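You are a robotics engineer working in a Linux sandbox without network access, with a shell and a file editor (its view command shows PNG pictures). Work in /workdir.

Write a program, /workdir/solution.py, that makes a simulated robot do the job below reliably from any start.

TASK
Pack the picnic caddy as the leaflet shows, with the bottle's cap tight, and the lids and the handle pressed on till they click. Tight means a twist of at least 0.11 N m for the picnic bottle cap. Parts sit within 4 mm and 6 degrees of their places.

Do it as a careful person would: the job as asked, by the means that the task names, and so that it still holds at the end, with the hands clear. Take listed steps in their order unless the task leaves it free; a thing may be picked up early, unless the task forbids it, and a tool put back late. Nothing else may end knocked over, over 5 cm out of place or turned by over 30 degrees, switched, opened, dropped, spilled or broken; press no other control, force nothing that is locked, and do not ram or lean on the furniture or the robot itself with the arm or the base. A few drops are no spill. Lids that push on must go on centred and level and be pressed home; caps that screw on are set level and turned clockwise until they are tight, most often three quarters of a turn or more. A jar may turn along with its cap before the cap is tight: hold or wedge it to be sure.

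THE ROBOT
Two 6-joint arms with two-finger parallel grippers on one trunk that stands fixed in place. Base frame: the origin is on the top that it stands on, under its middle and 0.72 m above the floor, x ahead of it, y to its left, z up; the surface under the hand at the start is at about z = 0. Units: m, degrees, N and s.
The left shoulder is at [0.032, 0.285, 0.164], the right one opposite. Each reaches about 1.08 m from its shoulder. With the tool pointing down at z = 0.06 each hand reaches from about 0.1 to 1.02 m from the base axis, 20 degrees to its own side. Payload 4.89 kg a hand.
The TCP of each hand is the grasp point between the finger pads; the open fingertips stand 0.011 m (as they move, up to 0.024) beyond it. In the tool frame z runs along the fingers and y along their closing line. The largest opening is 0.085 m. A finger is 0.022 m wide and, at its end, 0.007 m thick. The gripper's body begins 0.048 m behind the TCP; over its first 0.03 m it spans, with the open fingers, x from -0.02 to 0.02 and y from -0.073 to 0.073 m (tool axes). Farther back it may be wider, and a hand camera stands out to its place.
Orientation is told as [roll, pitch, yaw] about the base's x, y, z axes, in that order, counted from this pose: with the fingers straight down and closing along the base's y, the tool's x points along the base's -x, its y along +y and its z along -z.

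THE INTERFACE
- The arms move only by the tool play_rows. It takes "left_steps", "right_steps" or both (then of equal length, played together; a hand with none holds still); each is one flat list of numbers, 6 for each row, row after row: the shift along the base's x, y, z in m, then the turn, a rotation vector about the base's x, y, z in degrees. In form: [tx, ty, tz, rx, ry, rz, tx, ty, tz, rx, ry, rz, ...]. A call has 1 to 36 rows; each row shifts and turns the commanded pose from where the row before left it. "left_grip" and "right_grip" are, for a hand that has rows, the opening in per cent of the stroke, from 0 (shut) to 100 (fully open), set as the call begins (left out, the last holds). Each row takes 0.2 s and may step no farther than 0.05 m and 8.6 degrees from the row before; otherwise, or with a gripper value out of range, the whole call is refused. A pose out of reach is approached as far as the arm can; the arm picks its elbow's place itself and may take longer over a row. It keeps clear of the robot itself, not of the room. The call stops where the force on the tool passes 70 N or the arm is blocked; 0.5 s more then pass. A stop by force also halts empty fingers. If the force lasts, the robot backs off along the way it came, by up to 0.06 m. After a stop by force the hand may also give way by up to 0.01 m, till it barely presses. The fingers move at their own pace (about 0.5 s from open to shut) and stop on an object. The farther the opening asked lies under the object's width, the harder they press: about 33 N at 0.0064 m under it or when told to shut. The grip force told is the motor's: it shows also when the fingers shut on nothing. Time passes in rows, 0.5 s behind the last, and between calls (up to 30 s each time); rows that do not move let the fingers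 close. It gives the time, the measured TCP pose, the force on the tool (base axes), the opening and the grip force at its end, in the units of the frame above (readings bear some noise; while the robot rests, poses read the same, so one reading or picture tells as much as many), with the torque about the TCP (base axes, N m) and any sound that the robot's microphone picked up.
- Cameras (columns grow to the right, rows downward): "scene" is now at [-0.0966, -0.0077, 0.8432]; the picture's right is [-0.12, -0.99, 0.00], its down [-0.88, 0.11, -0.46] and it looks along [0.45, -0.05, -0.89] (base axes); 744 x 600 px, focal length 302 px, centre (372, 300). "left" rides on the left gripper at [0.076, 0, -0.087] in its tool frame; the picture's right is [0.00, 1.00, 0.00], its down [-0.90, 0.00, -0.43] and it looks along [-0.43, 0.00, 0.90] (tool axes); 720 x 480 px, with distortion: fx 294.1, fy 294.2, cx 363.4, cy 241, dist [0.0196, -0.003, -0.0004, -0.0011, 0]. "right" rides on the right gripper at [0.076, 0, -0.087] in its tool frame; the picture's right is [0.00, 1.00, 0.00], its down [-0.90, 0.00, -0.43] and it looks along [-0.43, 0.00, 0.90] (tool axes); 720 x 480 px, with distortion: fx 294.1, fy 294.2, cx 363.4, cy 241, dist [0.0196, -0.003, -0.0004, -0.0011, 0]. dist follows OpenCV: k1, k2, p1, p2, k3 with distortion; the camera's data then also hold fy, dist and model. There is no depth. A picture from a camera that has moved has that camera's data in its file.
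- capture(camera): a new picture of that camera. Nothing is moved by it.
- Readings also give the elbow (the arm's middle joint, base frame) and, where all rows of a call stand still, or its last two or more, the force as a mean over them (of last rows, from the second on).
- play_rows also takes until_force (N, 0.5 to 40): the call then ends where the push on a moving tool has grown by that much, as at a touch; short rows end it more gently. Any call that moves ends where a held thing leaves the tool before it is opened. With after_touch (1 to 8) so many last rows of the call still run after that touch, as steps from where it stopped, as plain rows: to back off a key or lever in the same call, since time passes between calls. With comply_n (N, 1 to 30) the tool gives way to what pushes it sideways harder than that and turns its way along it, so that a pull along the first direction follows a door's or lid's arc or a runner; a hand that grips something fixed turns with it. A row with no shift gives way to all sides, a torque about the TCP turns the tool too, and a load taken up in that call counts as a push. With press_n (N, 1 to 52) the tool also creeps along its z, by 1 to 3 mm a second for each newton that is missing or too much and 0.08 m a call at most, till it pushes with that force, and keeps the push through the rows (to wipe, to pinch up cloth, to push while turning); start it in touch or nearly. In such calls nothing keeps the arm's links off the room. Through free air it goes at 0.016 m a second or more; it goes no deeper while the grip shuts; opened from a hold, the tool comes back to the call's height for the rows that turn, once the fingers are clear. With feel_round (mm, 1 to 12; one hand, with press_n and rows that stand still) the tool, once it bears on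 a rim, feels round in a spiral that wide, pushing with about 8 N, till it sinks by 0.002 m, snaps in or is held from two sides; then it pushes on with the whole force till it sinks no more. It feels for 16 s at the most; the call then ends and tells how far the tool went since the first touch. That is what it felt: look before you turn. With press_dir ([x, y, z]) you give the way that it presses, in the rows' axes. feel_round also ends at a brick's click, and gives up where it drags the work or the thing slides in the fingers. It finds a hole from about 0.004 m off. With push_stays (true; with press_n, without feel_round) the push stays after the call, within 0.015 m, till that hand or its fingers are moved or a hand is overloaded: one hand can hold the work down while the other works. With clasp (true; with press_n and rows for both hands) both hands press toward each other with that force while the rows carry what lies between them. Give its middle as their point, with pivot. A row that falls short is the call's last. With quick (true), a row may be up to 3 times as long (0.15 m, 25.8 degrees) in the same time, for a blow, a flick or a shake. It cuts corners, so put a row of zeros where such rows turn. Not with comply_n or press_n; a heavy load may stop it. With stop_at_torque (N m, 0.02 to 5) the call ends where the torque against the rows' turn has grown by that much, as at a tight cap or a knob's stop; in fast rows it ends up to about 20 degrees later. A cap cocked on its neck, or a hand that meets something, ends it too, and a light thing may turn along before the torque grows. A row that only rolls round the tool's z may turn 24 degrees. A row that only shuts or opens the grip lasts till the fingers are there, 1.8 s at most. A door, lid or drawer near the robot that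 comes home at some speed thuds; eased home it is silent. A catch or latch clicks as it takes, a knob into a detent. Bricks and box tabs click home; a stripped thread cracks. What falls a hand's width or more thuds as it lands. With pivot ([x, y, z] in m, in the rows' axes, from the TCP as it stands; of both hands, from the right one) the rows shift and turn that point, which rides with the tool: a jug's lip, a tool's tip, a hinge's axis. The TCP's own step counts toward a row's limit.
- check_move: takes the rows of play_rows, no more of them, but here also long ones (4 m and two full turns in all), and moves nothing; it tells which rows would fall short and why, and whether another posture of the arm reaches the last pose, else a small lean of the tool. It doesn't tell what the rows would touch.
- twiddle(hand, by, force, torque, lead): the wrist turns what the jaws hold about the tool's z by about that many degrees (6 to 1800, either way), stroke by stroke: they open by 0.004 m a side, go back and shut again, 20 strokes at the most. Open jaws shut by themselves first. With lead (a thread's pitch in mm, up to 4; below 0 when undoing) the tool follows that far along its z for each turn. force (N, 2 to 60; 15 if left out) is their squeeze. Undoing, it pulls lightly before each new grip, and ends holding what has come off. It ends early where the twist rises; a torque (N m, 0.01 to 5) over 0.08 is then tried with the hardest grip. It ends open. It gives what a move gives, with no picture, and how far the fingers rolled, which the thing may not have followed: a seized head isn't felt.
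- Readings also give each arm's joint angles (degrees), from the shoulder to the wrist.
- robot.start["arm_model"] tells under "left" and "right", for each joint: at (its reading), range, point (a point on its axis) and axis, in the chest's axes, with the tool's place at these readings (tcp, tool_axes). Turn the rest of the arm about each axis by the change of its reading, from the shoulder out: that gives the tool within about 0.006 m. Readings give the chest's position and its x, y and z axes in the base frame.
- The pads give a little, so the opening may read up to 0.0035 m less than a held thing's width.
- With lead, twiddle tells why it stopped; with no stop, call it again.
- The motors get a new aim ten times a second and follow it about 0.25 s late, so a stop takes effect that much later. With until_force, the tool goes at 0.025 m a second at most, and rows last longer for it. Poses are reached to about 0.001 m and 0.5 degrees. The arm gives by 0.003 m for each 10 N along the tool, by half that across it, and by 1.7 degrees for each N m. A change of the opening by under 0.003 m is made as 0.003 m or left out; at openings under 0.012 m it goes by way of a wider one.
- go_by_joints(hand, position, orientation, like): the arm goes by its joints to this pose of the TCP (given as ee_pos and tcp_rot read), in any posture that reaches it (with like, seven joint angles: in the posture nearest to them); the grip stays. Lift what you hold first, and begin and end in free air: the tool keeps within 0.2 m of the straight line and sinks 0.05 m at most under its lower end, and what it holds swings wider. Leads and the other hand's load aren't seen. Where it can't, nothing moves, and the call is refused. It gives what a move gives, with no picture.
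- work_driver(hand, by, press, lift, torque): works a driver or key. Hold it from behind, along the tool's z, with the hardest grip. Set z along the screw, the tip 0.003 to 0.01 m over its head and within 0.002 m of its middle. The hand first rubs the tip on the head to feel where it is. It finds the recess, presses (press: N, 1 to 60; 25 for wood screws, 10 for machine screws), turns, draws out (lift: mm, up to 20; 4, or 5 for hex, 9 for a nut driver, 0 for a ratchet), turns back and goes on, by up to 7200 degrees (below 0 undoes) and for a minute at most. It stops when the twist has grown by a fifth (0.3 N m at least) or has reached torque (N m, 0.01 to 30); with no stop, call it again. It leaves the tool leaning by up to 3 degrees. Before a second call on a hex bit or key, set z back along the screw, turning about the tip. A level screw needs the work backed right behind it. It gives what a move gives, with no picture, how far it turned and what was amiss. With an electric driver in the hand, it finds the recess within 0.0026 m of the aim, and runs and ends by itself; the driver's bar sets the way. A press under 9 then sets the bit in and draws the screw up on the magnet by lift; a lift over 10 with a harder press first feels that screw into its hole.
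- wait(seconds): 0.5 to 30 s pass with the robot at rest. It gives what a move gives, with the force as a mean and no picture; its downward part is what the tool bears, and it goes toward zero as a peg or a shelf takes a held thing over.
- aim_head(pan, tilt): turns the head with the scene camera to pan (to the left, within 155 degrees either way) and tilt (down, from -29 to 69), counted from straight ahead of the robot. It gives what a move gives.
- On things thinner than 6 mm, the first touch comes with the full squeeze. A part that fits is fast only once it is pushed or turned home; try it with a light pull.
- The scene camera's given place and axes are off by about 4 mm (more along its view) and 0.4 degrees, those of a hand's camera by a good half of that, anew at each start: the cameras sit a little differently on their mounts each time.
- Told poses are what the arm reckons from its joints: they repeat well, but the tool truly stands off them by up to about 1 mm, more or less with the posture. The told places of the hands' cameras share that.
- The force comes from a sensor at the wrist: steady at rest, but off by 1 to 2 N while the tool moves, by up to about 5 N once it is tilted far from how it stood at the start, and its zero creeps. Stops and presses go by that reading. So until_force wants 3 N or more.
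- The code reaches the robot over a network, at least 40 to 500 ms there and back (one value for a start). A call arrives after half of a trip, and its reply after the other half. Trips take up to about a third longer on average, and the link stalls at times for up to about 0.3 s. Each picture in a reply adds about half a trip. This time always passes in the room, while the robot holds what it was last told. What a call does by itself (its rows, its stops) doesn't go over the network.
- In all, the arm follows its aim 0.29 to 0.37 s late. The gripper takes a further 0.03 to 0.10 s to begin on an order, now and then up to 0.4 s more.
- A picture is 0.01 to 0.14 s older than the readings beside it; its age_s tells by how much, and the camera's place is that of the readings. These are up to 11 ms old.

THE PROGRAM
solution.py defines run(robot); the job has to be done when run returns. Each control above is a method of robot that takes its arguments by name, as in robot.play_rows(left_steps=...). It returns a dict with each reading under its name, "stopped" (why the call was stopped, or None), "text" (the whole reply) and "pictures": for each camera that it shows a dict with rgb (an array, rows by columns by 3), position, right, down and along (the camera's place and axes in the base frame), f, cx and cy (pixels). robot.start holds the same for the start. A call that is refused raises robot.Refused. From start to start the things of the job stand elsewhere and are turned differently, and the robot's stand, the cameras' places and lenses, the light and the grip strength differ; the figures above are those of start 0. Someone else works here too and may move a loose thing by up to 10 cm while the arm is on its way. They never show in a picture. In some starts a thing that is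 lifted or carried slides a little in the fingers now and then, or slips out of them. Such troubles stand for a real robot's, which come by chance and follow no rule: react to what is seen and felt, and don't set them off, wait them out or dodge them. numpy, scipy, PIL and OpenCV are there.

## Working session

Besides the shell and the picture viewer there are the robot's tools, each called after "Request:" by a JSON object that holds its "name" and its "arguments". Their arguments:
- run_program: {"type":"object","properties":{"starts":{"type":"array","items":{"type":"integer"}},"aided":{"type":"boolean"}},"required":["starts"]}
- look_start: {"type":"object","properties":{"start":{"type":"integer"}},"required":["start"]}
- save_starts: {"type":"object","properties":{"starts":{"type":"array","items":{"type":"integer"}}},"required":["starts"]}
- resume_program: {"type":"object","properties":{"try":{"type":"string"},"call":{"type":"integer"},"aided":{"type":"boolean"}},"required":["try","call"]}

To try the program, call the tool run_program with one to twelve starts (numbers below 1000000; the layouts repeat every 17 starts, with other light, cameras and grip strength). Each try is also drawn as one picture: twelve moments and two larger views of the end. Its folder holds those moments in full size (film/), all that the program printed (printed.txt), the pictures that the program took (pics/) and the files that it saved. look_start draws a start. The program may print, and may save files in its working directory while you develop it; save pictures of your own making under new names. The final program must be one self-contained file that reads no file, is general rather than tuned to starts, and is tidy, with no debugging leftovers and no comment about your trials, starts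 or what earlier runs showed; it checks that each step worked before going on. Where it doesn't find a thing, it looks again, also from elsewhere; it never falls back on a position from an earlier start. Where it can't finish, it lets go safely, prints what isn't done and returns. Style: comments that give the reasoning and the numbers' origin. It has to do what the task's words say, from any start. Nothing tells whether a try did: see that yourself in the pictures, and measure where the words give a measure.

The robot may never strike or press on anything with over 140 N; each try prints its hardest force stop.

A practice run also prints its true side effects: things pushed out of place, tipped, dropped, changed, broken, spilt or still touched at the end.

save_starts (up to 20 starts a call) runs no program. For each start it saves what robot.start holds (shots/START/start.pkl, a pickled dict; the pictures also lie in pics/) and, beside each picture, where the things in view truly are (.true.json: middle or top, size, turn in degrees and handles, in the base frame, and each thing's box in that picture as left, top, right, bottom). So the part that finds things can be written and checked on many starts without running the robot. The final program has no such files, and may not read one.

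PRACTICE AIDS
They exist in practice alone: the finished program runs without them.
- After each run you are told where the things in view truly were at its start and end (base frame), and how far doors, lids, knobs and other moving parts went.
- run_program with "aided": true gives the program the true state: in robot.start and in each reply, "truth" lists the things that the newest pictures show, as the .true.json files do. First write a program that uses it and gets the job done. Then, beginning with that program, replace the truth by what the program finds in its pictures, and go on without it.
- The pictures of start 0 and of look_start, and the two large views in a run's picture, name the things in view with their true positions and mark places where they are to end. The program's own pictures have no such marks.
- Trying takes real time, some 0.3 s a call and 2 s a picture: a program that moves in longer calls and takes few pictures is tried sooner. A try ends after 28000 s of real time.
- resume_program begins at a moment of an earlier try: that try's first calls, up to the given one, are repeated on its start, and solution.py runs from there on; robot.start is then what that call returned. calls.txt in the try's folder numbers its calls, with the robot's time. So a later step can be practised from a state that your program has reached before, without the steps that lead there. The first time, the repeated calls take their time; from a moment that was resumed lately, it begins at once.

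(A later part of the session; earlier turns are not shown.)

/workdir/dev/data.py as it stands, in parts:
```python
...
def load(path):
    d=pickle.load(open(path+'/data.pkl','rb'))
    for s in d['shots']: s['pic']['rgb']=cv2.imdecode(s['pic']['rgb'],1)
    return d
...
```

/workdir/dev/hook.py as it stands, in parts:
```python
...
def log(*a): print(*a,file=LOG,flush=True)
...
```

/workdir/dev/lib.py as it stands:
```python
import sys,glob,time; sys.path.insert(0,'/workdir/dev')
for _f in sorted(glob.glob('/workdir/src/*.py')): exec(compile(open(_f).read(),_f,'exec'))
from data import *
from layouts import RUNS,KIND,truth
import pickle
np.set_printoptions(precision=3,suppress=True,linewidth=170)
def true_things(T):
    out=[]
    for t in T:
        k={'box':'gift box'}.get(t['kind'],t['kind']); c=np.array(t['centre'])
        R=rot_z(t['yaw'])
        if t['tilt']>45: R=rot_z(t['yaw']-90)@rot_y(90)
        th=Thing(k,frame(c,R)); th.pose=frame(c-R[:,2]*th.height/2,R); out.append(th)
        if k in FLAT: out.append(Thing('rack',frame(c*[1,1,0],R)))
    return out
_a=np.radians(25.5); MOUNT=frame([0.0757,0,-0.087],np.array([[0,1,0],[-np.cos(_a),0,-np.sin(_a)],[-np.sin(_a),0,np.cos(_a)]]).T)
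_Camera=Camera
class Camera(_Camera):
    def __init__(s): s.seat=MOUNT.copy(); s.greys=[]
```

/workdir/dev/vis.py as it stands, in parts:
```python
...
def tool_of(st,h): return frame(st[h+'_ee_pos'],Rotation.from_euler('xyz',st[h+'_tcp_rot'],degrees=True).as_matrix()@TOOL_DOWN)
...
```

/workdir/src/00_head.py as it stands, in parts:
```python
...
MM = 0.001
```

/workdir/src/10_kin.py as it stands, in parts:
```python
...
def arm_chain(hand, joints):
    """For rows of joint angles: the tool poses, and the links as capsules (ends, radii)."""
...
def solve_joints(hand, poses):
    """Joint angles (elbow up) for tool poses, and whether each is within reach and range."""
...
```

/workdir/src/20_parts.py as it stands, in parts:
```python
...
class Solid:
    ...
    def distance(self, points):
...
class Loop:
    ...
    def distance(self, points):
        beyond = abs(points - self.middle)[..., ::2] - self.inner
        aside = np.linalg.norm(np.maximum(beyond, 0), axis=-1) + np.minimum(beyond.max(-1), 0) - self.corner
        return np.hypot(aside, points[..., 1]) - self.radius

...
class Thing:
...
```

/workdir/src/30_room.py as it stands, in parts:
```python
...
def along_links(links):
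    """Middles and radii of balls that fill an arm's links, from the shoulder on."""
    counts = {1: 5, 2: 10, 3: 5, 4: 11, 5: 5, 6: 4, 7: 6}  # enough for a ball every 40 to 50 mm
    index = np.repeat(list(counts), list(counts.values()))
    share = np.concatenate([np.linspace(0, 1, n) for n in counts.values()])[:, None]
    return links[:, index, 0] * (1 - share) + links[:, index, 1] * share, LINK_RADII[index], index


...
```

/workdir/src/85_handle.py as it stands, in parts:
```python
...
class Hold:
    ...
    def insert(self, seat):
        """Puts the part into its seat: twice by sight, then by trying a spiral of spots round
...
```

```bash
cd /workdir && cat > /tmp/x.py <<'E'
import re,sys,glob
for d in sorted(glob.glob('/workdir/runs/'+sys.argv[1]+'*')):
    L=open(d+'/log.txt').read().split('== ')
    for b in L[1:]:
        name=b.split('\n')[0]
        if b.count('short')<2 or 'tighten' in name: continue
        print(d[-8:],name, re.findall('plan (.*) cost',b))
        for l in b.split('\n'):
            if re.match(r'\s+(fit|short|true)',l): print('  ',re.sub(r' n=\d+|share=|\'| r=\[[-0. ]*\]','',re.sub(' +',' ',l)).replace('[ ','[')[:170])
E
python /tmp/x.py 020_start7 | head -70
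```

```text
0_start7 pack the medium lid ['right lean 0']
    fit medium lid d=[-0.1 -0.51 0. ] 0.66 err=[-0.5 0.3 -0.5]
    fit medium lid d=[0.42 -0.63 0. ] 0.80 err=[-0.1 -0.4 -0.5]
    fit medium lid d=[-0.21 0.38 0.09] r=[0. 0.03 0. ] 0.70 err=[-0.3 -0.8 -0.2]
    fit medium lid d=[-0.19 0.3 -0.03] r=[0. 1.01 0. ] 0.76 err=[-0.4 -0.8 -0.1]
    fit caddy d=[1.22 1.56 -0.23] r=[0. 0. -0.3] 0.76 err=[0.1 -1.4 -0.1]
    fit medium tub d=[-0.68 -0.42 -0.01] r=[0.01 -0.01 -0. ] 0.39 err=[1.7 -2. -0.3]
    fit caddy d=[0.11 0.15 -0.18] r=[0. 0. 0.07] 0.71 err=[-0. -1.6 -0.2]
    short [-0.25 -0.07 9.86] [0. 0. 0.]
    true [(medium tub, [0.319, 0.016, 0.036], 77.0, 0, [0.006, 0.066]), (medium lid, [0.32, 0.014, 0.072], -43.0, 1, [0.065, 0.079])]
    fit medium lid d=[-0.26 0.47 0.08] r=[-0. 0.03 -0. ] 0.57 err=[0.1 -0.3 0.7]
    fit medium lid d=[-0.36 0.29 0.33] r=[0. 1.26 -0. ] 0.75 err=[0.1 -0.5 0.4]
    fit caddy d=[0.04 0.05 0.09] r=[0. 0. 0.01] 0.77 err=[-0.1 -1.6 -0.2]
    fit medium tub d=[-0.19 0.2 -0.01] 0.37 err=[1.7 -2.3 -0.4]
    fit caddy d=[-0.33 -0.07 -0.11] r=[0. 0. -0.01] 0.73 err=[0.3 -1.6 -0.3]
    short [0.39 0.26 10.34] [0. 0. 0.]
    true [(medium tub, [0.319, 0.016, 0.036], 77.0, 0, [0.006, 0.066]), (medium lid, [0.321, 0.014, 0.072], -43.0, 1, [0.065, 0.079])]
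    short [-0.68 -0.1 9.8 ] [-0.59 0.54 0. ]
    short [-0.01 -0.94 10.3 ] [0.1 -1.13 0. ]
    short [0.99 1.16 10. ] [0.84 1.1 0. ]
    short [-1.68 0.7 1.8 ] [-1.58 -0.28 0. ]
    true [(medium lid, [0.32, 0.015, 0.062], -43.0, 0, [0.056, 0.069])]
    fit caddy d=[0.33 -0.28 0.09] r=[0. 0. -0.02] 0.82 err=[-0. -1.2 -0.2]
    fit medium lid d=[-1.07 -0.23 -0.06] r=[-0.01 0.01 -0. ] 0.79 err=[-0.2 -0.3 -0.7]
0_start7 pack the large lid ['right lean 0']
    fit large lid d=[-0.41 -0.32 0. ] 0.80 err=[0. -0.3 -0.5]
    fit large lid d=[0.24 0.22 0. ] 0.78 err=[0.3 -0.1 -0.5]
    fit large lid d=[0.03 -0.29 0.09] r=[-0. 0.02 -0. ] 0.76 err=[0. -1. 0.2]
    fit large lid d=[-0.24 -0.26 0.35] r=[0. 0.01 -0. ] 0.76 err=[-0. -0.7 -0.1]
    fit caddy d=[-0.01 -0.1 -0.1 ] r=[0. 0. -0.01] 0.80 err=[-0. -1.2 -0.3]
    fit large tub d=[-1.8 -2.44 0.03] r=[0.06 -0.04 -0. ] 0.23 err=[-0.1 0.9 -0.5]
    fit caddy d=[-0.32 -0.13 -0.23] r=[0. 0. 0.05] 0.80 err=[0.3 -1.1 -0.5]
    short [0.16 0.22 10.28] [0. 0. 0.]
    true [(large tub, [0.24, 0.023, 0.041], 107.0, 0, [0.006, 0.076]), (large lid, [0.24, 0.025, 0.082], -124.0, 0, [0.076, 0.089])]
    fit large lid d=[-0.22 -0.22 0.13] r=[0. 0.05 -0. ] 0.75 err=[0.2 -0.8 -0.6]
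    fit large lid d=[-0.28 -0.22 0.16] r=[0. 0.34 -0. ] 0.75 err=[0.2 -0.7 -0.6]
    fit caddy d=[0.11 0.22 0.13] r=[0. 0. -0.05] 0.80 err=[0.2 -1.3 -0.4]
    fit large tub d=[-0.62 0.41 0. ] r=[-0.01 -0.01 0. ] 0.27 err=[0.8 1.1 -0.6]
    fit caddy d=[0.01 -0.29 -0.09] r=[0. 0. 0.07] 0.79 err=[0.2 -1. -0.5]
    short [-0.09 0.53 9.42] [0. 0. 0.]
    true [(large tub, [0.24, 0.023, 0.041], 107.0, 0, [0.006, 0.076]), (large lid, [0.241, 0.025, 0.082], -124.0, 2, [0.074, 0.09])]
    short [-0.69 0.33 9.5 ] [-0.59 0.54 0. ]
    short [0.15 -0.74 3.2 ] [0.1 -1.13 0. ]
    true [(large lid, [0.241, 0.024, 0.072], -124.0, 0, [0.066, 0.079])]
    fit caddy d=[-0.11 0.21 0.19] r=[0. 0. -0.1] 0.81 err=[0.3 -1.2 -0.3]
    fit large lid d=[-1.49 -0.25 -0.08] r=[0. 0.02 -0. ] 0.81 err=[0. -0.3 -0.8]
```

```bash
cd /workdir/dev && export OMP_NUM_THREADS=1 OPENBLAS_NUM_THREADS=1 && grep -l "leant" ../runs/*/log.txt; grep -h "leant" ../runs/*/log.txt | sed 's/  */ /g' | cut -c1-260; cat > /tmp/s.py <<'E'
import sys; sys.path.insert(0,'/workdir/dev')
from vis import *
for r,i,p in (('020_start0',28,[504.1,-269,31.5]),('020_start13',28,[455.6,-303.8,30.6])):
    d=pickle.load(open('/workdir/runs/'+r+'/data.pkl','rb'))['shots']; s=d[i]; T=tool_of(s['state'],'right'); T[:3,3]=np.array(p)*MM
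    q=solve_joints('right',T)[0]; links=arm_chain('right',q)[1]; balls,radii,idx=along_links(links); print(r,q,'left',s['state']['left_joint angles'])
    print((links[0,4:]*1000).round().reshape(-1,6))
    for k,P in s['things']:
        t=Thing(k,P); g=t.distance(balls[0],0.2)-radii
        if g.min()<0.06: print('  ',k,(t.middle*1000).round(),'gap',g.min()*1000,'link',idx[g.argmin()])
E
python /tmp/s.py; ls ../runs/020_start0/film; grep -n "" ../runs/020_start0/calls.txt | sed -n 92,97p | cut -c1-200
```

```text
../runs/020_start0/log.txt
../runs/020_start13/log.txt
#94 t=208 play_ r n=10 {'until_force': 6, 'right_grip': 74.118} p=[ 504.1 -269. 31.5] F=[ 0.3 0.8 -0.6] T=[-0.13 0.03 0.02] w=63.3/0 {'the right forearm leant on something, up to 51 N': '', 'hardest press of base, trunk or arm so far': '51 N'} 
#95 t=210 play_ r n=2 {'right_grip': 38.824} p=[ 504. -269.5 31.3] F=[ 0.7 1.1 -0.8] T=[-0.17 0.07 0.01] w=40.9/32 {'the right forearm leant on something, up to 51 N': '', 'hardest press of base, trunk or arm so far': '51 N'} 
#96 t=213 play_ r n=8 p=[ 501.6 -269. 83.1] F=[ 0.8 1.4 -1.1] T=[-0.21 0.1 0.01] w=40.9/32 {'the right forearm leant on something, up to 50 N': '', 'hardest press of base, trunk or arm so far': '51 N'} 
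#70 t=170 play_ r n=9 {'until_force': 6, 'right_grip': 91.765} p=[ 547. -225.5 37.2] F=[-0.2 1.1 0.6] T=[-0.14 -0.08 0.12] w=78.0/0 {'the right forearm leant on something, up to 17 N': ''} 
#71 t=172 play_ r n=2 {'right_grip': 56.471} p=[ 546.6 -226. 37.1] F=[0.1 0.6 1.5] T=[-0.14 -0.14 0.11] w=56.0/30 {'the right forearm leant on something, up to 11 N': ''} 
#72 t=175 play_ r n=8 p=[ 545.8 -225.2 91.5] F=[-0.3 0.7 -0.9] T=[-0.08 -0.07 0.08] w=56.0/30 {'the right forearm leant on something, up to 11 N': ''} 
#93 t=214 play_ r n=9 {'until_force': 6, 'right_grip': 74.118} p=[ 455.6 -303.8 30.6] F=[-0.4 0.7 0.4] T=[-0.08 -0.06 0. ] w=63.2/0 {'the right forearm leant on something, up to 41 N': '', 'hardest press of base, trunk or arm so far': '41 N'} 
#94 t=216 play_ r n=2 {'right_grip': 38.824} p=[ 455.1 -304.1 30.5] F=[0.8 1.2 4.1] T=[-0.04 -0.15 0.01] w=40.9/30 {'the right forearm leant on something, up to 41 N': '', 'hardest press of base, trunk or arm so far': '41 N'} 
#95 t=219 play_ r n=8 p=[ 453.5 -303.6 83.3] F=[-0.2 0.5 -0.6] T=[-0.06 -0.03 -0.02] w=40.9/30 {'the right forearm leant on something, up to 22 N': '', 'hardest press of base, trunk or arm so far': '41 N'} 
020_start0 [[  2.134  13.721 126.961 140.735  89.915 122.234]] left [-20.3, -8.5, 0.0, 32.8, 24.5, 89.6, -32.9]
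[[ 160. -409.  577.  409. -400.  274.]
 [ 409. -420.  274.  404. -273.  274.]
 [ 384. -274.  274.  504. -269.  274.]
 [ 504. -269.  294.  504. -269.  144.]]
   handle [ 420. -399.  105.] gap 24.956873467536084 link 4
020_start13 [[ -2.6     7.285 135.584 142.727  89.994 137.6  ]] left [-19.9, -8.2, 0.0, 32.5, 24.2, 90.0, 129.7]
[[ 114. -415.  586.  351. -426.  273.]
 [ 350. -446.  273.  356. -299.  273.]
 [ 336. -298.  273.  456. -304.  273.]
 [ 456. -304.  293.  456. -304.  143.]]
   handle [ 370. -400.  105.] gap 26.01195513086173 link 4
00_0s.png
01_30s.png
02_65s.png
03_112s.png
04_174s.png
05_219s.png
06_279s.png
07_349s.png
08_436s.png
09_608s.png
10_753s.png
11_912s.png
92:92 205.2 s play_rows
93:93 205.3 s capture
94:94 208.3 s play_rows
95:95 210.3 s play_rows
96:96 212.7 s play_rows
97:97 212.9 s check_move
```

```bash
cd /workdir && ls && wc -l src/*.py && cat src/00_head.py src/10_kin.py src/20_parts.py
```

```text
build.py
dev
lg
lgs
mont.py
pics
runs
shots
sm
solution.py
src
start0
   13 src/00_head.py
  131 src/10_kin.py
  124 src/20_parts.py
  171 src/30_room.py
  151 src/40_plan.py
  318 src/50_see.py
  109 src/60_find.py
  109 src/70_arms.py
  189 src/80_table.py
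  188 src/85_handle.py
  171 src/90_job.py
 1674 total
"""Pack the picnic caddy as its leaflet shows."""
import collections
import copy
import functools
import itertools

import cv2
import numpy as np
from scipy.spatial.transform import Rotation

MM = 0.001


# ======================================================================================
# Arm geometry
# ======================================================================================
# Lengths are read off robot.start["arm_model"]. They are given for the right arm; the left
# one is its mirror image in y and has the same joint readings. Angles are in degrees.
ARM_BASE = np.array([0.06, -0.42, 0.164])  # where the first two joint axes cross
UPPER_ARM, FOREARM = 0.425, 0.392
SHOULDER_OUT, ELBOW_BACK, WRIST_OUT = 0.138, 0.131, 0.127  # steps along the second joint's axis
WRIST_DROP, WRIST_TO_TCP = 0.100, 0.2422
# The told ranges less a few degrees; the elbow and the fifth joint are also kept away from
# the stretched postures, in which the arm could not follow straight rows.
JOINT_LOW = np.array([-160.0, -80.0, 14.0, -55.0, 15.0, -171.0])
JOINT_HIGH = np.array([160.0, 105.0, 160.0, 260.0, 165.0, 171.0])
HANDS = ("left", "right")
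OTHER = {"left": "right", "right": "left"}
MIRROR = {"left": np.array([1.0, -1.0, 1.0]), "right": np.ones(3)}
UP = np.array([0.0, 0.0, 1.0])
TOOL_DOWN = np.diag([-1.0, 1.0, -1.0])  # the tool's axes at roll = pitch = yaw = 0
STROKE = 0.085
CAMERA_PLACE = np.array([0.076, 0.0, -0.087])  # in the tool's frame


def rot_z(degrees):
    return Rotation.from_euler("z", degrees, degrees=True).as_matrix()


def rot_y(degrees):
    return Rotation.from_euler("y", degrees, degrees=True).as_matrix()


def frame(position=(0, 0, 0), axes=np.eye(3)):
    """A pose as a 4 x 4 matrix."""
    pose = np.eye(4)
    pose[:3, :3], pose[:3, 3] = axes, position
    return pose


def shifted(pose, shift):
    """The pose moved along the base's axes."""
    return frame(pose[:3, 3] + shift, pose[:3, :3])


def apply(pose, points):
    return np.asarray(points) @ pose[:3, :3].T + pose[:3, 3]


def yaw_of(pose):
    return np.degrees(np.arctan2(pose[1, 0], pose[0, 0]))


def lean_of(pose):
    """Angle between a part's axis and the vertical."""
    return np.degrees(np.arccos(np.clip(pose[2, 2], -1, 1)))


def wrap(degrees):
    return (degrees + 180.0) % 360.0 - 180.0


def unit(vectors):
    return vectors / np.maximum(np.linalg.norm(vectors, axis=-1, keepdims=True), 1e-12)


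def arm_chain(hand, joints):
    """For rows of joint angles: the tool poses, and the links as capsules (ends, radii)."""
    q = np.radians(np.atleast_2d(joints))
    sin, cos = np.sin(q), np.cos(q)
    zero = np.zeros(len(q))
    ahead = np.stack([cos[:, 0], sin[:, 0], zero], 1)
    side = np.stack([-sin[:, 0], cos[:, 0], zero], 1)

    def leaning(angle):
        return np.sin(angle)[:, None] * ahead + np.cos(angle)[:, None] * UP

    base = ARM_BASE + 0 * ahead
    shoulder = base + SHOULDER_OUT * side
    elbow = shoulder + UPPER_ARM * leaning(q[:, 1])
    forearm = elbow - ELBOW_BACK * side
    wrist1 = forearm + FOREARM * leaning(q[:, 1] + q[:, 2])
    wrist2 = wrist1 + WRIST_OUT * side
    pitch = q[:, 1] + q[:, 2] - q[:, 3]
    out = leaning(pitch + np.pi / 2)
    wrist3 = wrist2 + WRIST_DROP * out
    z = -sin[:, 4:5] * leaning(pitch) + cos[:, 4:5] * side
    x = -cos[:, 5:6] * out - sin[:, 5:6] * np.cross(z, out)
    mirror = MIRROR[hand]
    poses = np.tile(np.eye(4), (len(q), 1, 1))
    poses[:, :3, :3] = np.stack([x, np.cross(z, x), z], 2) * mirror[:, None] * mirror
    poses[:, :3, 3] = (wrist3 + WRIST_TO_TCP * z) * mirror
    links = [(base - 0.16 * UP, base + 0.01 * UP), (base, shoulder + 0.02 * side), (shoulder, elbow),
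             (elbow + 0.02 * side, forearm), (forearm, wrist1), (wrist1 - 0.02 * side, wrist2),
             (wrist2 - 0.02 * out, wrist3), (wrist3 - 0.02 * z, wrist3 + 0.13 * z)]
    return poses, np.array(links).transpose(2, 0, 1, 3) * mirror


# Radii of the links in arm_chain's order (column, shoulder, upper arm, elbow, forearm and the
# three wrist housings), measured in the cameras' pictures.
LINK_RADII = np.array([0.070, 0.062, 0.055, 0.062, 0.044, 0.042, 0.042, 0.040])


def solve_joints(hand, poses):
    """Joint angles (elbow up) for tool poses, and whether each is within reach and range."""
    poses = np.reshape(poses, (-1, 4, 4))
    mirror = MIRROR[hand]
    x, z = poses[:, :3, 0] * mirror, poses[:, :3, 2] * mirror
    wrist3 = poses[:, :3, 3] * mirror - WRIST_TO_TCP * z - ARM_BASE
    offset = SHOULDER_OUT - ELBOW_BACK + WRIST_OUT
    radius = np.hypot(wrist3[:, 0], wrist3[:, 1])
    q1 = np.arctan2(wrist3[:, 1], wrist3[:, 0]) - np.arcsin(offset / np.maximum(radius, offset))
    ahead = np.stack([np.cos(q1), np.sin(q1), 0 * q1], 1)
    side = np.cross(UP, ahead)
    q5 = np.arccos(np.clip((z * side).sum(1), -1, 1))
    pitch = np.arctan2(-(z * ahead).sum(1), -z[:, 2])
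    out = np.cos(pitch)[:, None] * ahead - np.sin(pitch)[:, None] * UP
    wrist2 = wrist3 - WRIST_DROP * out
    far, high = (wrist2 * ahead).sum(1), wrist2[:, 2]
    bend = (far ** 2 + high ** 2 - UPPER_ARM ** 2 - FOREARM ** 2) / (2 * UPPER_ARM * FOREARM)
    q3 = np.arccos(np.clip(bend, -1, 1))
    q2 = np.arctan2(far, high) - np.arctan2(FOREARM * np.sin(q3), UPPER_ARM + FOREARM * np.cos(q3))
    q6 = np.arctan2(-(x * np.cross(z, out)).sum(1), -(x * out).sum(1))
    joints = np.degrees(np.stack([q1, q2, q3, q2 + q3 - pitch, q5, q6], 1))
    joints[:, 0] = wrap(joints[:, 0])
    # Close to the first joint's axis a short step of the tool asks for a wide swing of the arm.
    reachable = (radius > offset + 0.03) & ((joints > JOINT_LOW) & (joints < JOINT_HIGH)).all(1)
    return joints, reachable


def tip_reach(opening):
    """How far the fingertips stand beyond the TCP. They swing on 57.5 mm links, which gives
    the told 11 mm when open and 24 mm when shut."""
    return np.sqrt(0.0575 ** 2 - (0.037 - (STROKE - opening) / 2) ** 2) - 0.033


# ======================================================================================
# The things of the job
# ======================================================================================
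class Solid:
    """A round or a square solid, given by sections (half x, half y, height) and its y, in mm."""

    def __init__(self, is_round, sections, y=0.0):
        self.is_round, self.offset = is_round, np.array([0, y * MM, 0])
        self.half_x, self.half_y, self.z = np.array(sections, float).T * MM

    def distance(self, points):
        x, y, z = np.moveaxis(points - self.offset, -1, 0)
        half_x = np.interp(z, self.z, self.half_x)
        if self.is_round:
            beyond = [np.hypot(x, y) - half_x]
        else:
            beyond = [abs(x) - half_x, abs(y) - np.interp(z, self.z, self.half_y)]
        beyond = np.array(beyond + [np.maximum(self.z[0] - z, z - self.z[-1])])
        return np.linalg.norm(np.maximum(beyond, 0), axis=0) + np.minimum(beyond.max(0), 0)

    def skin(self):
        """Points on the solid's sides, at most 12 mm apart in height."""
        z = np.linspace(self.z[0], self.z[-1], int(np.ptp(self.z) / 0.012) + 2)
        angles = np.radians(np.arange(0, 360, 22.5))
        ring = np.stack([np.cos(angles), np.sin(angles)], 1)
        if not self.is_round:
            ring /= abs(ring).max(1, keepdims=True)
        half = np.stack([np.interp(z, self.z, self.half_x), np.interp(z, self.z, self.half_y)], 1)
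        return np.c_[(half[:, None] * ring).reshape(-1, 2), np.repeat(z, len(ring))] + self.offset


class Loop:
    """A round bar bent to a rectangle with round corners, upright along x. The sizes (mm) are
    those of the bar's middle line, and the bar's radius."""

    is_round = False

    def __init__(self, half_x, bottom, top, corner, radius):
        self.middle, self.corner, self.radius = (bottom + top) / 2 * MM * UP, corner * MM, radius * MM
        self.inner = np.array([half_x - corner, (top - bottom) / 2 - corner]) * MM
        self.z = np.array([bottom - radius, top + radius]) * MM
        angles = np.radians(np.arange(5, 366, 10))
        out = np.stack([np.cos(angles), np.sin(angles)], 1)
        arcs = self.inner * np.sign(out) + self.corner * out
        run = np.r_[0, np.cumsum(np.linalg.norm(np.diff(arcs, axis=0), axis=1))]
        x, z = (np.interp(np.arange(40) / 40 * run[-1], run, values) for values in arcs.T)
        self.line = np.stack([x, 0 * x, z], 1) + self.middle
        self.tangents = unit(np.roll(self.line, -1, axis=0) - np.roll(self.line, 1, axis=0))

    def distance(self, points):
        beyond = abs(points - self.middle)[..., ::2] - self.inner
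        aside = np.linalg.norm(np.maximum(beyond, 0), axis=-1) + np.minimum(beyond.max(-1), 0) - self.corner
        return np.hypot(aside, points[..., 1]) - self.radius

    def skin(self):
        across = np.array([0.0, 1.0, 0.0])
        return np.vstack([self.line + self.radius * out for out in (across, -across, np.cross(self.tangents, across))])


def lathe(*profile):
    return Solid(True, [(radius, radius, z) for radius, z in profile])


def block(half_x, half_y, bottom, top):
    return Solid(False, [(half_x, half_y, bottom), (half_x, half_y, top)])


# Shapes in mm, measured in close pictures. A thing's origin is the middle of its foot; flat
# parts are wide along their x.
SHAPES = {
    "caddy": [block(120, 80, 0, 36)],
    "bottle": [lathe((27.9, 0), (27.9, 120), (15.8, 145), (15.8, 166))],
    "cap": [lathe((20.5, 0), (20.5, 20.5))],
    "beaker": [lathe((23.5, 0), (23.5, 30)), lathe((27.2, 30), (27.2, 67))],
    "small tub": [lathe((21.2, 0), (21.2, 49.5))],
    "medium tub": [lathe((24.2, 0), (24.2, 59.5))],
    "large tub": [lathe((27.2, 0), (27.2, 69.5))],
    "small lid": [lathe((24.2, 0), (24.2, 13))],
    "medium lid": [lathe((27.2, 0), (27.2, 13))],
    "large lid": [lathe((30.2, 0), (30.2, 13))],
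    "fork": [Solid(False, [(6, 2.5, 0), (6, 2.5, 70), (4, 2, 94), (12, 2, 104), (10.7, 1.2, 136)])],
    "spoon": [Solid(False, [(6, 2.5, 0), (6, 2.5, 70), (4, 2, 98)]),
              Solid(False, [(4, 0.5, 98), (11, 0.5, 105), (14, 0.5, 117), (11, 0.5, 130), (4, 0.5, 137)], y=-3)],
    "handle": [block(14, 3.5, 0, 152), block(21, 12, 26, 30), Loop(44, 158, 195, 12, 5.5)],
    "rack": [block(27, 16, 0, 29)],  # the wood round one flat part's slot
    "leaflet": [Solid(False, [(210, 96.5, 0), (210, 3, 265)])],
    "gift box": [block(125, 85, 0, 210)],
    "wall": [block(10, 1500, 0, 1500)],
}
SIZES = ("small", "medium", "large")
TUBS = tuple(size + " tub" for size in SIZES)
LIDS = tuple(size + " lid" for size in SIZES)
FLAT = ("fork", "spoon", "handle")

# The caddy's x runs to the right of the leaflet's view from above, its y to the back.
# Wells are (x, y, radius) and slots (x, y, half x, half y), measured on the caddy's top.
WELLS = {"bottle": (-80, 40, 29.0), "beaker": (80, 40, 24.4), "small tub": (-80, -43, 22.1),
         "medium tub": (0, -43, 25.1), "large tub": (80, -43, 28.1)}
SLOTS = {"fork": (-22, 50, 6.5, 3.03), "spoon": (22, 50, 6.5, 3.03), "handle": (0, 0, 15.5, 4.35)}
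CADDY_TOP, WELL_FLOOR = 0.036, 0.006


class Thing:
    def __init__(self, kind, pose):
        self.kind, self.pose, self.shape = kind, pose, SHAPES[kind]
        self.is_round = self.shape[0].is_round
        self.height = self.shape[-1].z[-1]
        self.skin = np.vstack([solid.skin() for solid in self.shape])
        self.bound = np.linalg.norm(self.skin - self.height / 2 * UP, axis=1).max()

    @property
    def middle(self):
        return apply(self.pose, self.height / 2 * UP)

    def distance(self, points, far=0.1):
        """Signed distance of points from the thing; beyond far it is not worked out."""
        result = np.full(points.shape[:-1], far)
        near = ((points - self.middle) ** 2).sum(-1) < (self.bound + far) ** 2
        if near.any():
            local = (points[near] - self.pose[:3, 3]) @ self.pose[:3, :3]
            result[near] = np.min([solid.distance(local) for solid in self.shape], 0)
        return result
```

```bash
cd /workdir && cat src/30_room.py src/40_plan.py
```

```text
# ======================================================================================
# Clearance and paths
# ======================================================================================
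def box_points(x, y, z):
    """Points on the surface of a box (ranges in m), at most 14 mm apart."""
    axes = [np.linspace(low, high, int((high - low) / 0.014) + 2) for low, high in (x, y, z)]
    grid = np.stack(np.meshgrid(*axes), -1).reshape(-1, 3)
    return grid[((grid == grid.min(0)) | (grid == grid.max(0))).any(1)]


def gripper_boxes(opening):
    """The gripper as boxes in the tool's frame: those of the two pads, then all the others.
    The task's figures are completed by pictures of one hand taken with the other."""
    face, tip = opening / 2, tip_reach(opening)
    span = 0.063 + 0.012 * opening / STROKE

    def both_sides(x, y, z):
        return [(x, y, z), (x, (-y[1], -y[0]), z)]

    pads = (both_sides((-0.011, 0.011), (face, face + 0.007), (tip - 0.006, tip))
            + both_sides((-0.011, 0.011), (face, face + 0.013), (tip - 0.038, tip - 0.006)))
    rest = both_sides((-0.02, 0.02), (face, face + 0.033), (tip - 0.062, tip - 0.038))  # knuckles
    rest += [((-0.02, 0.02), (-span, span), (-0.09, tip - 0.062)),  # links and palm
             ((0.065, 0.105), (-0.021, 0.021), (-0.117, -0.078)),  # camera
             ((-0.058, -0.03), (-0.017, 0.017), (-0.122, -0.082))]  # box across from the camera
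    return pads, rest


@functools.lru_cache(maxsize=64)
def gripper_points(opening):
    return [np.vstack([box_points(*box) for box in boxes]) for boxes in gripper_boxes(opening)]


def along_links(links):
    """Middles and radii of balls that fill an arm's links, from the shoulder on."""
    counts = {1: 5, 2: 10, 3: 5, 4: 11, 5: 5, 6: 4, 7: 6}  # enough for a ball every 40 to 50 mm
    index = np.repeat(list(counts), list(counts.values()))
    share = np.concatenate([np.linspace(0, 1, n) for n in counts.values()])[:, None]
    return links[:, index, 0] * (1 - share) + links[:, index, 1] * share, LINK_RADII[index], index


def capsule_distance(points, ends, radius):
    """Distance of points (N x P x 3) from a capsule, or from one capsule for each N."""
    start, axis = ends[..., None, 0, :], ends[..., None, 1, :] - ends[..., None, 0, :]
    offset = points - start
    share = np.clip((offset * axis).sum(-1) / (axis * axis).sum(-1), 0, 1)
    return np.linalg.norm(offset - share[..., None] * axis, axis=-1) - radius


# The robot's own head post as capsules: foot, bracket, pole and head.
POST = [(np.array(ends), radius) for ends, radius in (
    ([[0, 0, 0], [0, 0, 0.04]], 0.052), ([[-0.12, 0, 0.09], [0.05, 0, 0.09]], 0.033),
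    ([[-0.012, 0, 0.1], [-0.165, 0, 0.79]], 0.022), ([[-0.17, 0, 0.85], [-0.12, 0, 0.85]], 0.09))]


def arm_capsules(hand, joints):
    """An idle arm as capsules; fat ones stand for its gripper and camera."""
    poses, links = arm_chain(hand, joints)
    gripper = [([[0, -0.045, -0.06], [0, 0.045, -0.06]], 0.04), ([[0, -0.04, 0], [0, 0.04, 0]], 0.025),
               ([[-0.04, 0, -0.1], [0.085, 0, -0.1]], 0.033)]
    return list(zip(links[0], LINK_RADII)) + [(apply(poses[0], ends), radius) for ends, radius in gripper]


def carried(poses, points):
    """Points of the tool's frame in the base frame, for each of the poses."""
    return points @ poses[:, :3, :3].transpose(0, 2, 1) + poses[:, None, :3, 3]


class Sweep:
    """Judges postures of one arm: with this opening and load, among these things and capsules."""

    # What the models may be off by: the pads are known best, the arms' housings worst.
    HAND_DOUBT, ARM_DOUBT, ROBOT_DOUBT = 0.003, 0.008, 0.012
    AMPLE = 0.025  # more room than this earns nothing
    CRUISE = 0.09  # hands and loads cross over the tallest tub, in case someone has moved it

    def __init__(self, hand, things, capsules, opening=STROKE, load=None):
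        self.hand, self.things, self.capsules, self.load = hand, things, capsules, load
        self.pads, self.body = gripper_points(round(opening, 3))

    def slack(self, joints):
        """Spare room (N x 5) of the pads, the rest of the hand, the arm and the load among the
        things, and of all these against the robot itself."""
        poses, links = arm_chain(self.hand, joints)
        balls, radii, index = along_links(links)
        pads, body = carried(poses, self.pads), carried(poses, self.body)
        load = pads if self.load is None else carried(poses, self.load)
        groups = [(pads, 0.0), (body, self.HAND_DOUBT), (balls, radii + self.ARM_DOUBT), (load, 0.0)]
        slack = np.full((len(poses), 5), self.AMPLE)
        for column, (points, size) in enumerate(groups):
            for thing in self.things:
                gaps = thing.distance(points, np.max(size) + self.AMPLE) - size
                slack[:, column] = np.minimum(slack[:, column], gaps.min(1))
        for column in (1, 2):
            points, size = groups[column]
            slack[:, column] = np.minimum(slack[:, column], (points[..., 2] - size).min(1))
        # Pads and loads work right at the table, so for them it only counts once they are in it.
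        for column in (0, 3):
            lowest = groups[column][0][..., 2].min(1)
            slack[:, column] = np.where(lowest < 0.0015, lowest - 0.0015, slack[:, column])
        hand = np.concatenate([pads[:, ::3], body[:, ::2], load[:, ::5]], 1)
        points = np.concatenate([hand, balls], 1)
        sizes = np.r_[np.zeros(hand.shape[1]), radii]
        gaps = [(capsule_distance(points, *capsule) - sizes).min(1) for capsule in self.capsules]
        outer = np.r_[np.ones(hand.shape[1], bool), index >= 6]  # what can meet the arm's own links
        for link in range(3):
            gaps.append((capsule_distance(points[:, outer], links[:, link], LINK_RADII[link]) - sizes[outer]).min(1))
        gaps.append(capsule_distance(hand, links[:, 4], LINK_RADII[4]).min(1))
        slack[:, 4] = np.minimum(np.min(gaps, 0) - self.ROBOT_DOUBT, self.AMPLE)
        return slack

    def strain(self, joints):
        """For each posture 0 with ample room, growing as it shrinks, infinite with none."""
        slack = self.slack(joints)
        return np.where(slack.min(1) > 0, ((1 - slack / self.AMPLE) ** 2).sum(1), np.inf)

    def route(self, start, goal, vias=()):
        """A path of joint angles from start to goal, or None: straight up, across by the joints
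        and straight down. Low ones are preferred, since a load then has least to fall."""
        ends = arm_chain(self.hand, [start, goal])[0]
        hanging = np.vstack([self.pads, self.body] + ([] if self.load is None else [self.load]))
        lowest = self.CRUISE + (ends[:, 2, 3] - carried(ends, hanging)[..., 2].min(1)).max()
        least = np.minimum(self.slack([start, goal]).min(0), 0) - 0.001  # it may begin in a tight spot
        for via in [()] + [(joints,) for joints in vias]:
            best, best_cost = None, np.inf
            for height in max(lowest, ends[:, 2, 3].min()) + np.arange(0, 0.42, 0.05):
                (up, up_ok), (down, down_ok) = (solve_joints(self.hand, upright_line(end, height)) for end in ends)
                if not (up_ok[1:].all() and down_ok[1:].all()):
                    break
                up[0], down[0] = start, goal
                path = fine_path(self.hand, np.vstack([up, *via, down[::-1]]))
                cost = len(path) / 100
                if cost > best_cost:
                    break
                slack = self.slack(path)
                cost += ((1 - slack / self.AMPLE) ** 2).sum() / 20
                if cost < best_cost and (slack > least).all():
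                    best, best_cost = path, cost
            if best is not None:
                return best
        return None


def upright_line(pose, height):
    """Poses from this one straight up to that height."""
    rise = max(height - pose[2, 3], 0.0)
    return np.array([shifted(pose, step * UP) for step in np.linspace(0, rise, int(np.ceil(rise / 0.03)) + 1)])


def fine_path(hand, corners):
    """Joint angles along straight lines between the corners, so close together that the tool
    and the wrist step by about 15 mm or 5 degrees at most."""
    poses, links = arm_chain(hand, corners)
    path = [corners[0]]
    for i, (start, end) in enumerate(itertools.pairwise(corners)):
        swing = np.radians(abs(end - start)[0]) * np.linalg.norm(links[i:i + 2, 7, 0] - links[0, 0, 1], axis=1).max()
        shift = np.linalg.norm(poses[i + 1, :3, 3] - poses[i, :3, 3])
        count = int(np.ceil(max(max(swing, shift) / 0.015, abs(end - start).max() / 5, 1)))
        path.extend(np.linspace(start, end, count + 1)[1:])


def posture(hand_turn, reach, height, roll=0.0):
    """Joint angles with the first and the last joint as given and the tool pointing down, so far
    out from the arm's base and so high."""
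    offset = SHOULDER_OUT - ELBOW_BACK + WRIST_OUT
    joints = solve_joints("right", frame([ARM_BASE[0] + reach, ARM_BASE[1] + offset, height], TOOL_DOWN))[0][0]
    joints[0], joints[5] = hand_turn, roll
    return joints


# ======================================================================================
# Choosing a hand and a grip
# ======================================================================================
class Grip:
    """A way to hold a part: where it is so wide (mm), with the pads' lowest corner so high on it
    (mm), the tool leaning about the closing line (above 0: the camera's side sinks)."""

    def __init__(self, width, low, lean, spins, cost):
        self.width, self.low, self.lean, self.spins = width * MM, low * MM, lean, spins
        self.cost = cost + abs(lean) / (25 if lean > 0 else 18)  # plumb is best, and sees best
        self.approach = min(self.width + 0.022, STROKE)
        self.release = min(self.width + 0.012, STROKE)

    def tool(self, spin):
        """The tool's pose in the part's frame: the part's axis passes 8 mm behind the fingertips."""
        axes = rot_z(spin) @ rot_y(-self.lean) @ TOOL_DOWN
        lean = np.radians(self.lean)
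        touch = (self.low + 0.008 * np.cos(lean) + 0.011 * abs(np.sin(lean))) * UP
        return frame(touch - (tip_reach(self.width - 0.002) - 0.008) * axes[:, 2], axes)


def grips(width, low, leans, spins=np.arange(0, 360, 10), cost=0.0):
    return [Grip(width, low, lean, spins, cost) for lean in sorted({*leans, *(-lean for lean in leans)})]


# Parts are taken near their top, so that the pads stay over the caddy when they are home. The
# grips at 45 degrees also serve to stand a part up that lies on its side.
GRIPS = {
    "bottle": grips(32, 147, (0, 20, 40)) + grips(56, 88, (45, 60), cost=0.5),
    "cap": grips(41, 5, (0, 15, 30, 45)),
    "beaker": grips(54, 46, (0, 20, 45)),
    "small tub": grips(42, 36, (0, 20, 45)),
    "medium tub": grips(48, 42, (0, 20, 45)),
    "large tub": grips(54, 50, (0, 20, 45)),
    "small lid": grips(49, 3, (0, 15, 30)),
    "medium lid": grips(55, 3, (0, 15, 30)),
    "large lid": grips(61, 3, (0, 15, 30)),
    "fork": grips(4, 108, (0, 10, 20, 30), (0, 180)),
    "spoon": grips(6, 106, (0, 10, 20, 30), (0, 180)),
    "handle": grips(11.5, 184, (0, 10, 20, 30), (0, 180)),
}
HOVER = 0.055  # over a grip: the fingertips clear the part by 30 mm and the camera sees all of it


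class Plan:
    """One hand's tool poses at the part and at its goal, and the paths that lead there."""

    def __init__(self, part, hand, grip, pick, place, cost):
        self.part, self.hand, self.grip, self.pick, self.place, self.cost = part, hand, grip, pick, place, cost
        self.park = self.approach = self.onward = None  # filled in by find_paths


def pose_strain(hand, things, capsules, poses, stages):
    """The worst strain of each tool pose over stages of (height above it, opening)."""
    total = np.zeros(len(poses))
    for rise, opening in stages:
        live = np.flatnonzero(np.isfinite(total))
        joints, reachable = solve_joints(hand, [shifted(pose, rise * UP) for pose in poses[live]])
        total[live[~reachable]] = np.inf
        if reachable.any():
            strain = Sweep(hand, things, capsules, opening).strain(joints[reachable])
            # Spare range on every joint leaves room for the corrections that a close look asks for.
            spare = np.minimum(joints - JOINT_LOW, JOINT_HIGH - joints)[reachable].min(1)
            strain += np.maximum(1 - spare / 12, 0)
            total[live[reachable]] = np.maximum(total[live[reachable]], strain)
    return total


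def foot_is_hidden(part, tool, things):
    """Whether the camera of a hand that holds a flat part cannot see the edges of its foot."""
    stem = part.shape[0]
    edges = np.array([[1, 0, 0], [-1, 0, 0]]) * stem.half_x[0]
    return hidden(apply(part.pose, edges), apply(tool, CAMERA_PLACE), things + [part]).all()


def transfer_plans(things, part, goal, rise, choices=None):
    """The ways to take the part to the goal pose, which it enters from so high above, with one
    of the choices of grip; the best come first."""
    others = [thing for thing in things if thing is not part]
    plans = []
    for hand, grip in itertools.product(HANDS, choices or GRIPS[part.kind]):
        if lean_of(part.pose) > 45 > abs(grip.lean):
            continue
        tools = np.array([grip.tool(spin) for spin in grip.spins])
        picks, places = part.pose @ tools, goal @ tools
        fixed = POST + arm_capsules(OTHER[hand], np.zeros(6))[:1]  # of the other arm, just its column
        pick_strain = pose_strain(hand, others, fixed, picks, [(0, grip.approach), (0, grip.width), (HOVER, STROKE)])
        if np.isinf(pick_strain).all():
            continue
        place_strain = pose_strain(hand, others, fixed, places, [(0, grip.release), (rise, grip.width)])
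        if part.is_round:  # its turn about its own axis is free, so each end takes its best
            pairs = itertools.product(spread_best(pick_strain), spread_best(place_strain))
        else:  # the slots leave half a millimetre, so the foot has to be steered by sight
            pairs = zip(range(len(tools)), range(len(tools)))
            waiting = Thing(part.kind, shifted(goal, rise * UP))
            place_strain += [1.5 * foot_is_hidden(waiting, waiting.pose @ tool, others) for tool in tools]
        for i, j in pairs:
            # A short reach makes for a stiff and true arm, and leaves the other one in peace.
            reach = sum(np.linalg.norm(pose[:2, 3] - (ARM_BASE * MIRROR[hand])[:2]) for pose in (picks[i], places[j]))
            cost = pick_strain[i] + place_strain[j] + grip.cost + reach
            plans.append(Plan(part, hand, grip, picks[i], places[j], cost))
    return sorted((plan for plan in plans if np.isfinite(plan.cost)), key=lambda plan: plan.cost)


def smoothed(strain):
    """The strain of each spin with a little of its neighbours', which favours the middle of a free range."""
    return strain + 0.1 * sum(np.roll(np.minimum(strain, 4), step) for step in (-2, -1, 1, 2))


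def spread_best(strain):
    """The best of 36 spins, and the best that is at least 60 degrees from it."""
    score = smoothed(strain)
    first = score.argmin()
    far = abs(wrap(10.0 * (np.arange(len(score)) - first))) >= 60
    return first, np.where(far, score, np.inf).argmin()


PARK_REACH, PARK_HEIGHT = 0.2, 0.7  # an idle hand waits folded up, above the other arm's wrist
DETOURS = [posture(turn, reach, height) for reach, height in ((0.4, 0.45), (0.25, 0.6)) for turn in (0, 40, -40)]


def find_paths(plan, things, joints, rise):
    """Fills in the path that takes the other arm out of the way, the one to the hover over the
    part and the one from the part to its goal. Tells whether there are such paths."""
    part, hand, idle, grip = plan.part, plan.hand, OTHER[plan.hand], plan.grip
    others = [thing for thing in things if thing is not part]
    stops = [shifted(plan.pick, HOVER * UP), plan.pick, shifted(plan.place, rise * UP), plan.place]
    stops = solve_joints(hand, stops)[0]
    load = apply(np.linalg.inv(plan.pick) @ part.pose, part.skin)
    turn, roll = joints[idle][[0, 5]]
    parks = [posture(to, PARK_REACH, PARK_HEIGHT, roll) for to in np.r_[turn, np.arange(-110, 50, 15)]]
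    costs = [Sweep(hand, [], arm_capsules(idle, park), grip.approach).strain(stops).max()
             + Sweep(idle, things, POST).strain([park])[0] + abs(park[0] - turn) / 400
             + max(park[0] + 20, 0) / 100 for park in parks]  # turned outward it is least in the way
    for index in np.argsort(costs)[:4]:
        if np.isinf(costs[index]):
            break
        capsules = POST + arm_capsules(idle, parks[index])
        plan.park = Sweep(idle, things, POST + arm_capsules(hand, joints[hand])).route(joints[idle], parks[index])
        if plan.park is None:
            continue
        plan.approach = Sweep(hand, things, capsules).route(joints[hand], stops[0], DETOURS)
        if plan.approach is None:
            continue
        carry = Sweep(hand, others, capsules, grip.width, load).route(stops[0], stops[2], DETOURS)
        if carry is not None:
            plan.onward = np.vstack([stops[1], carry, stops[3]])
            return True
    return False
```

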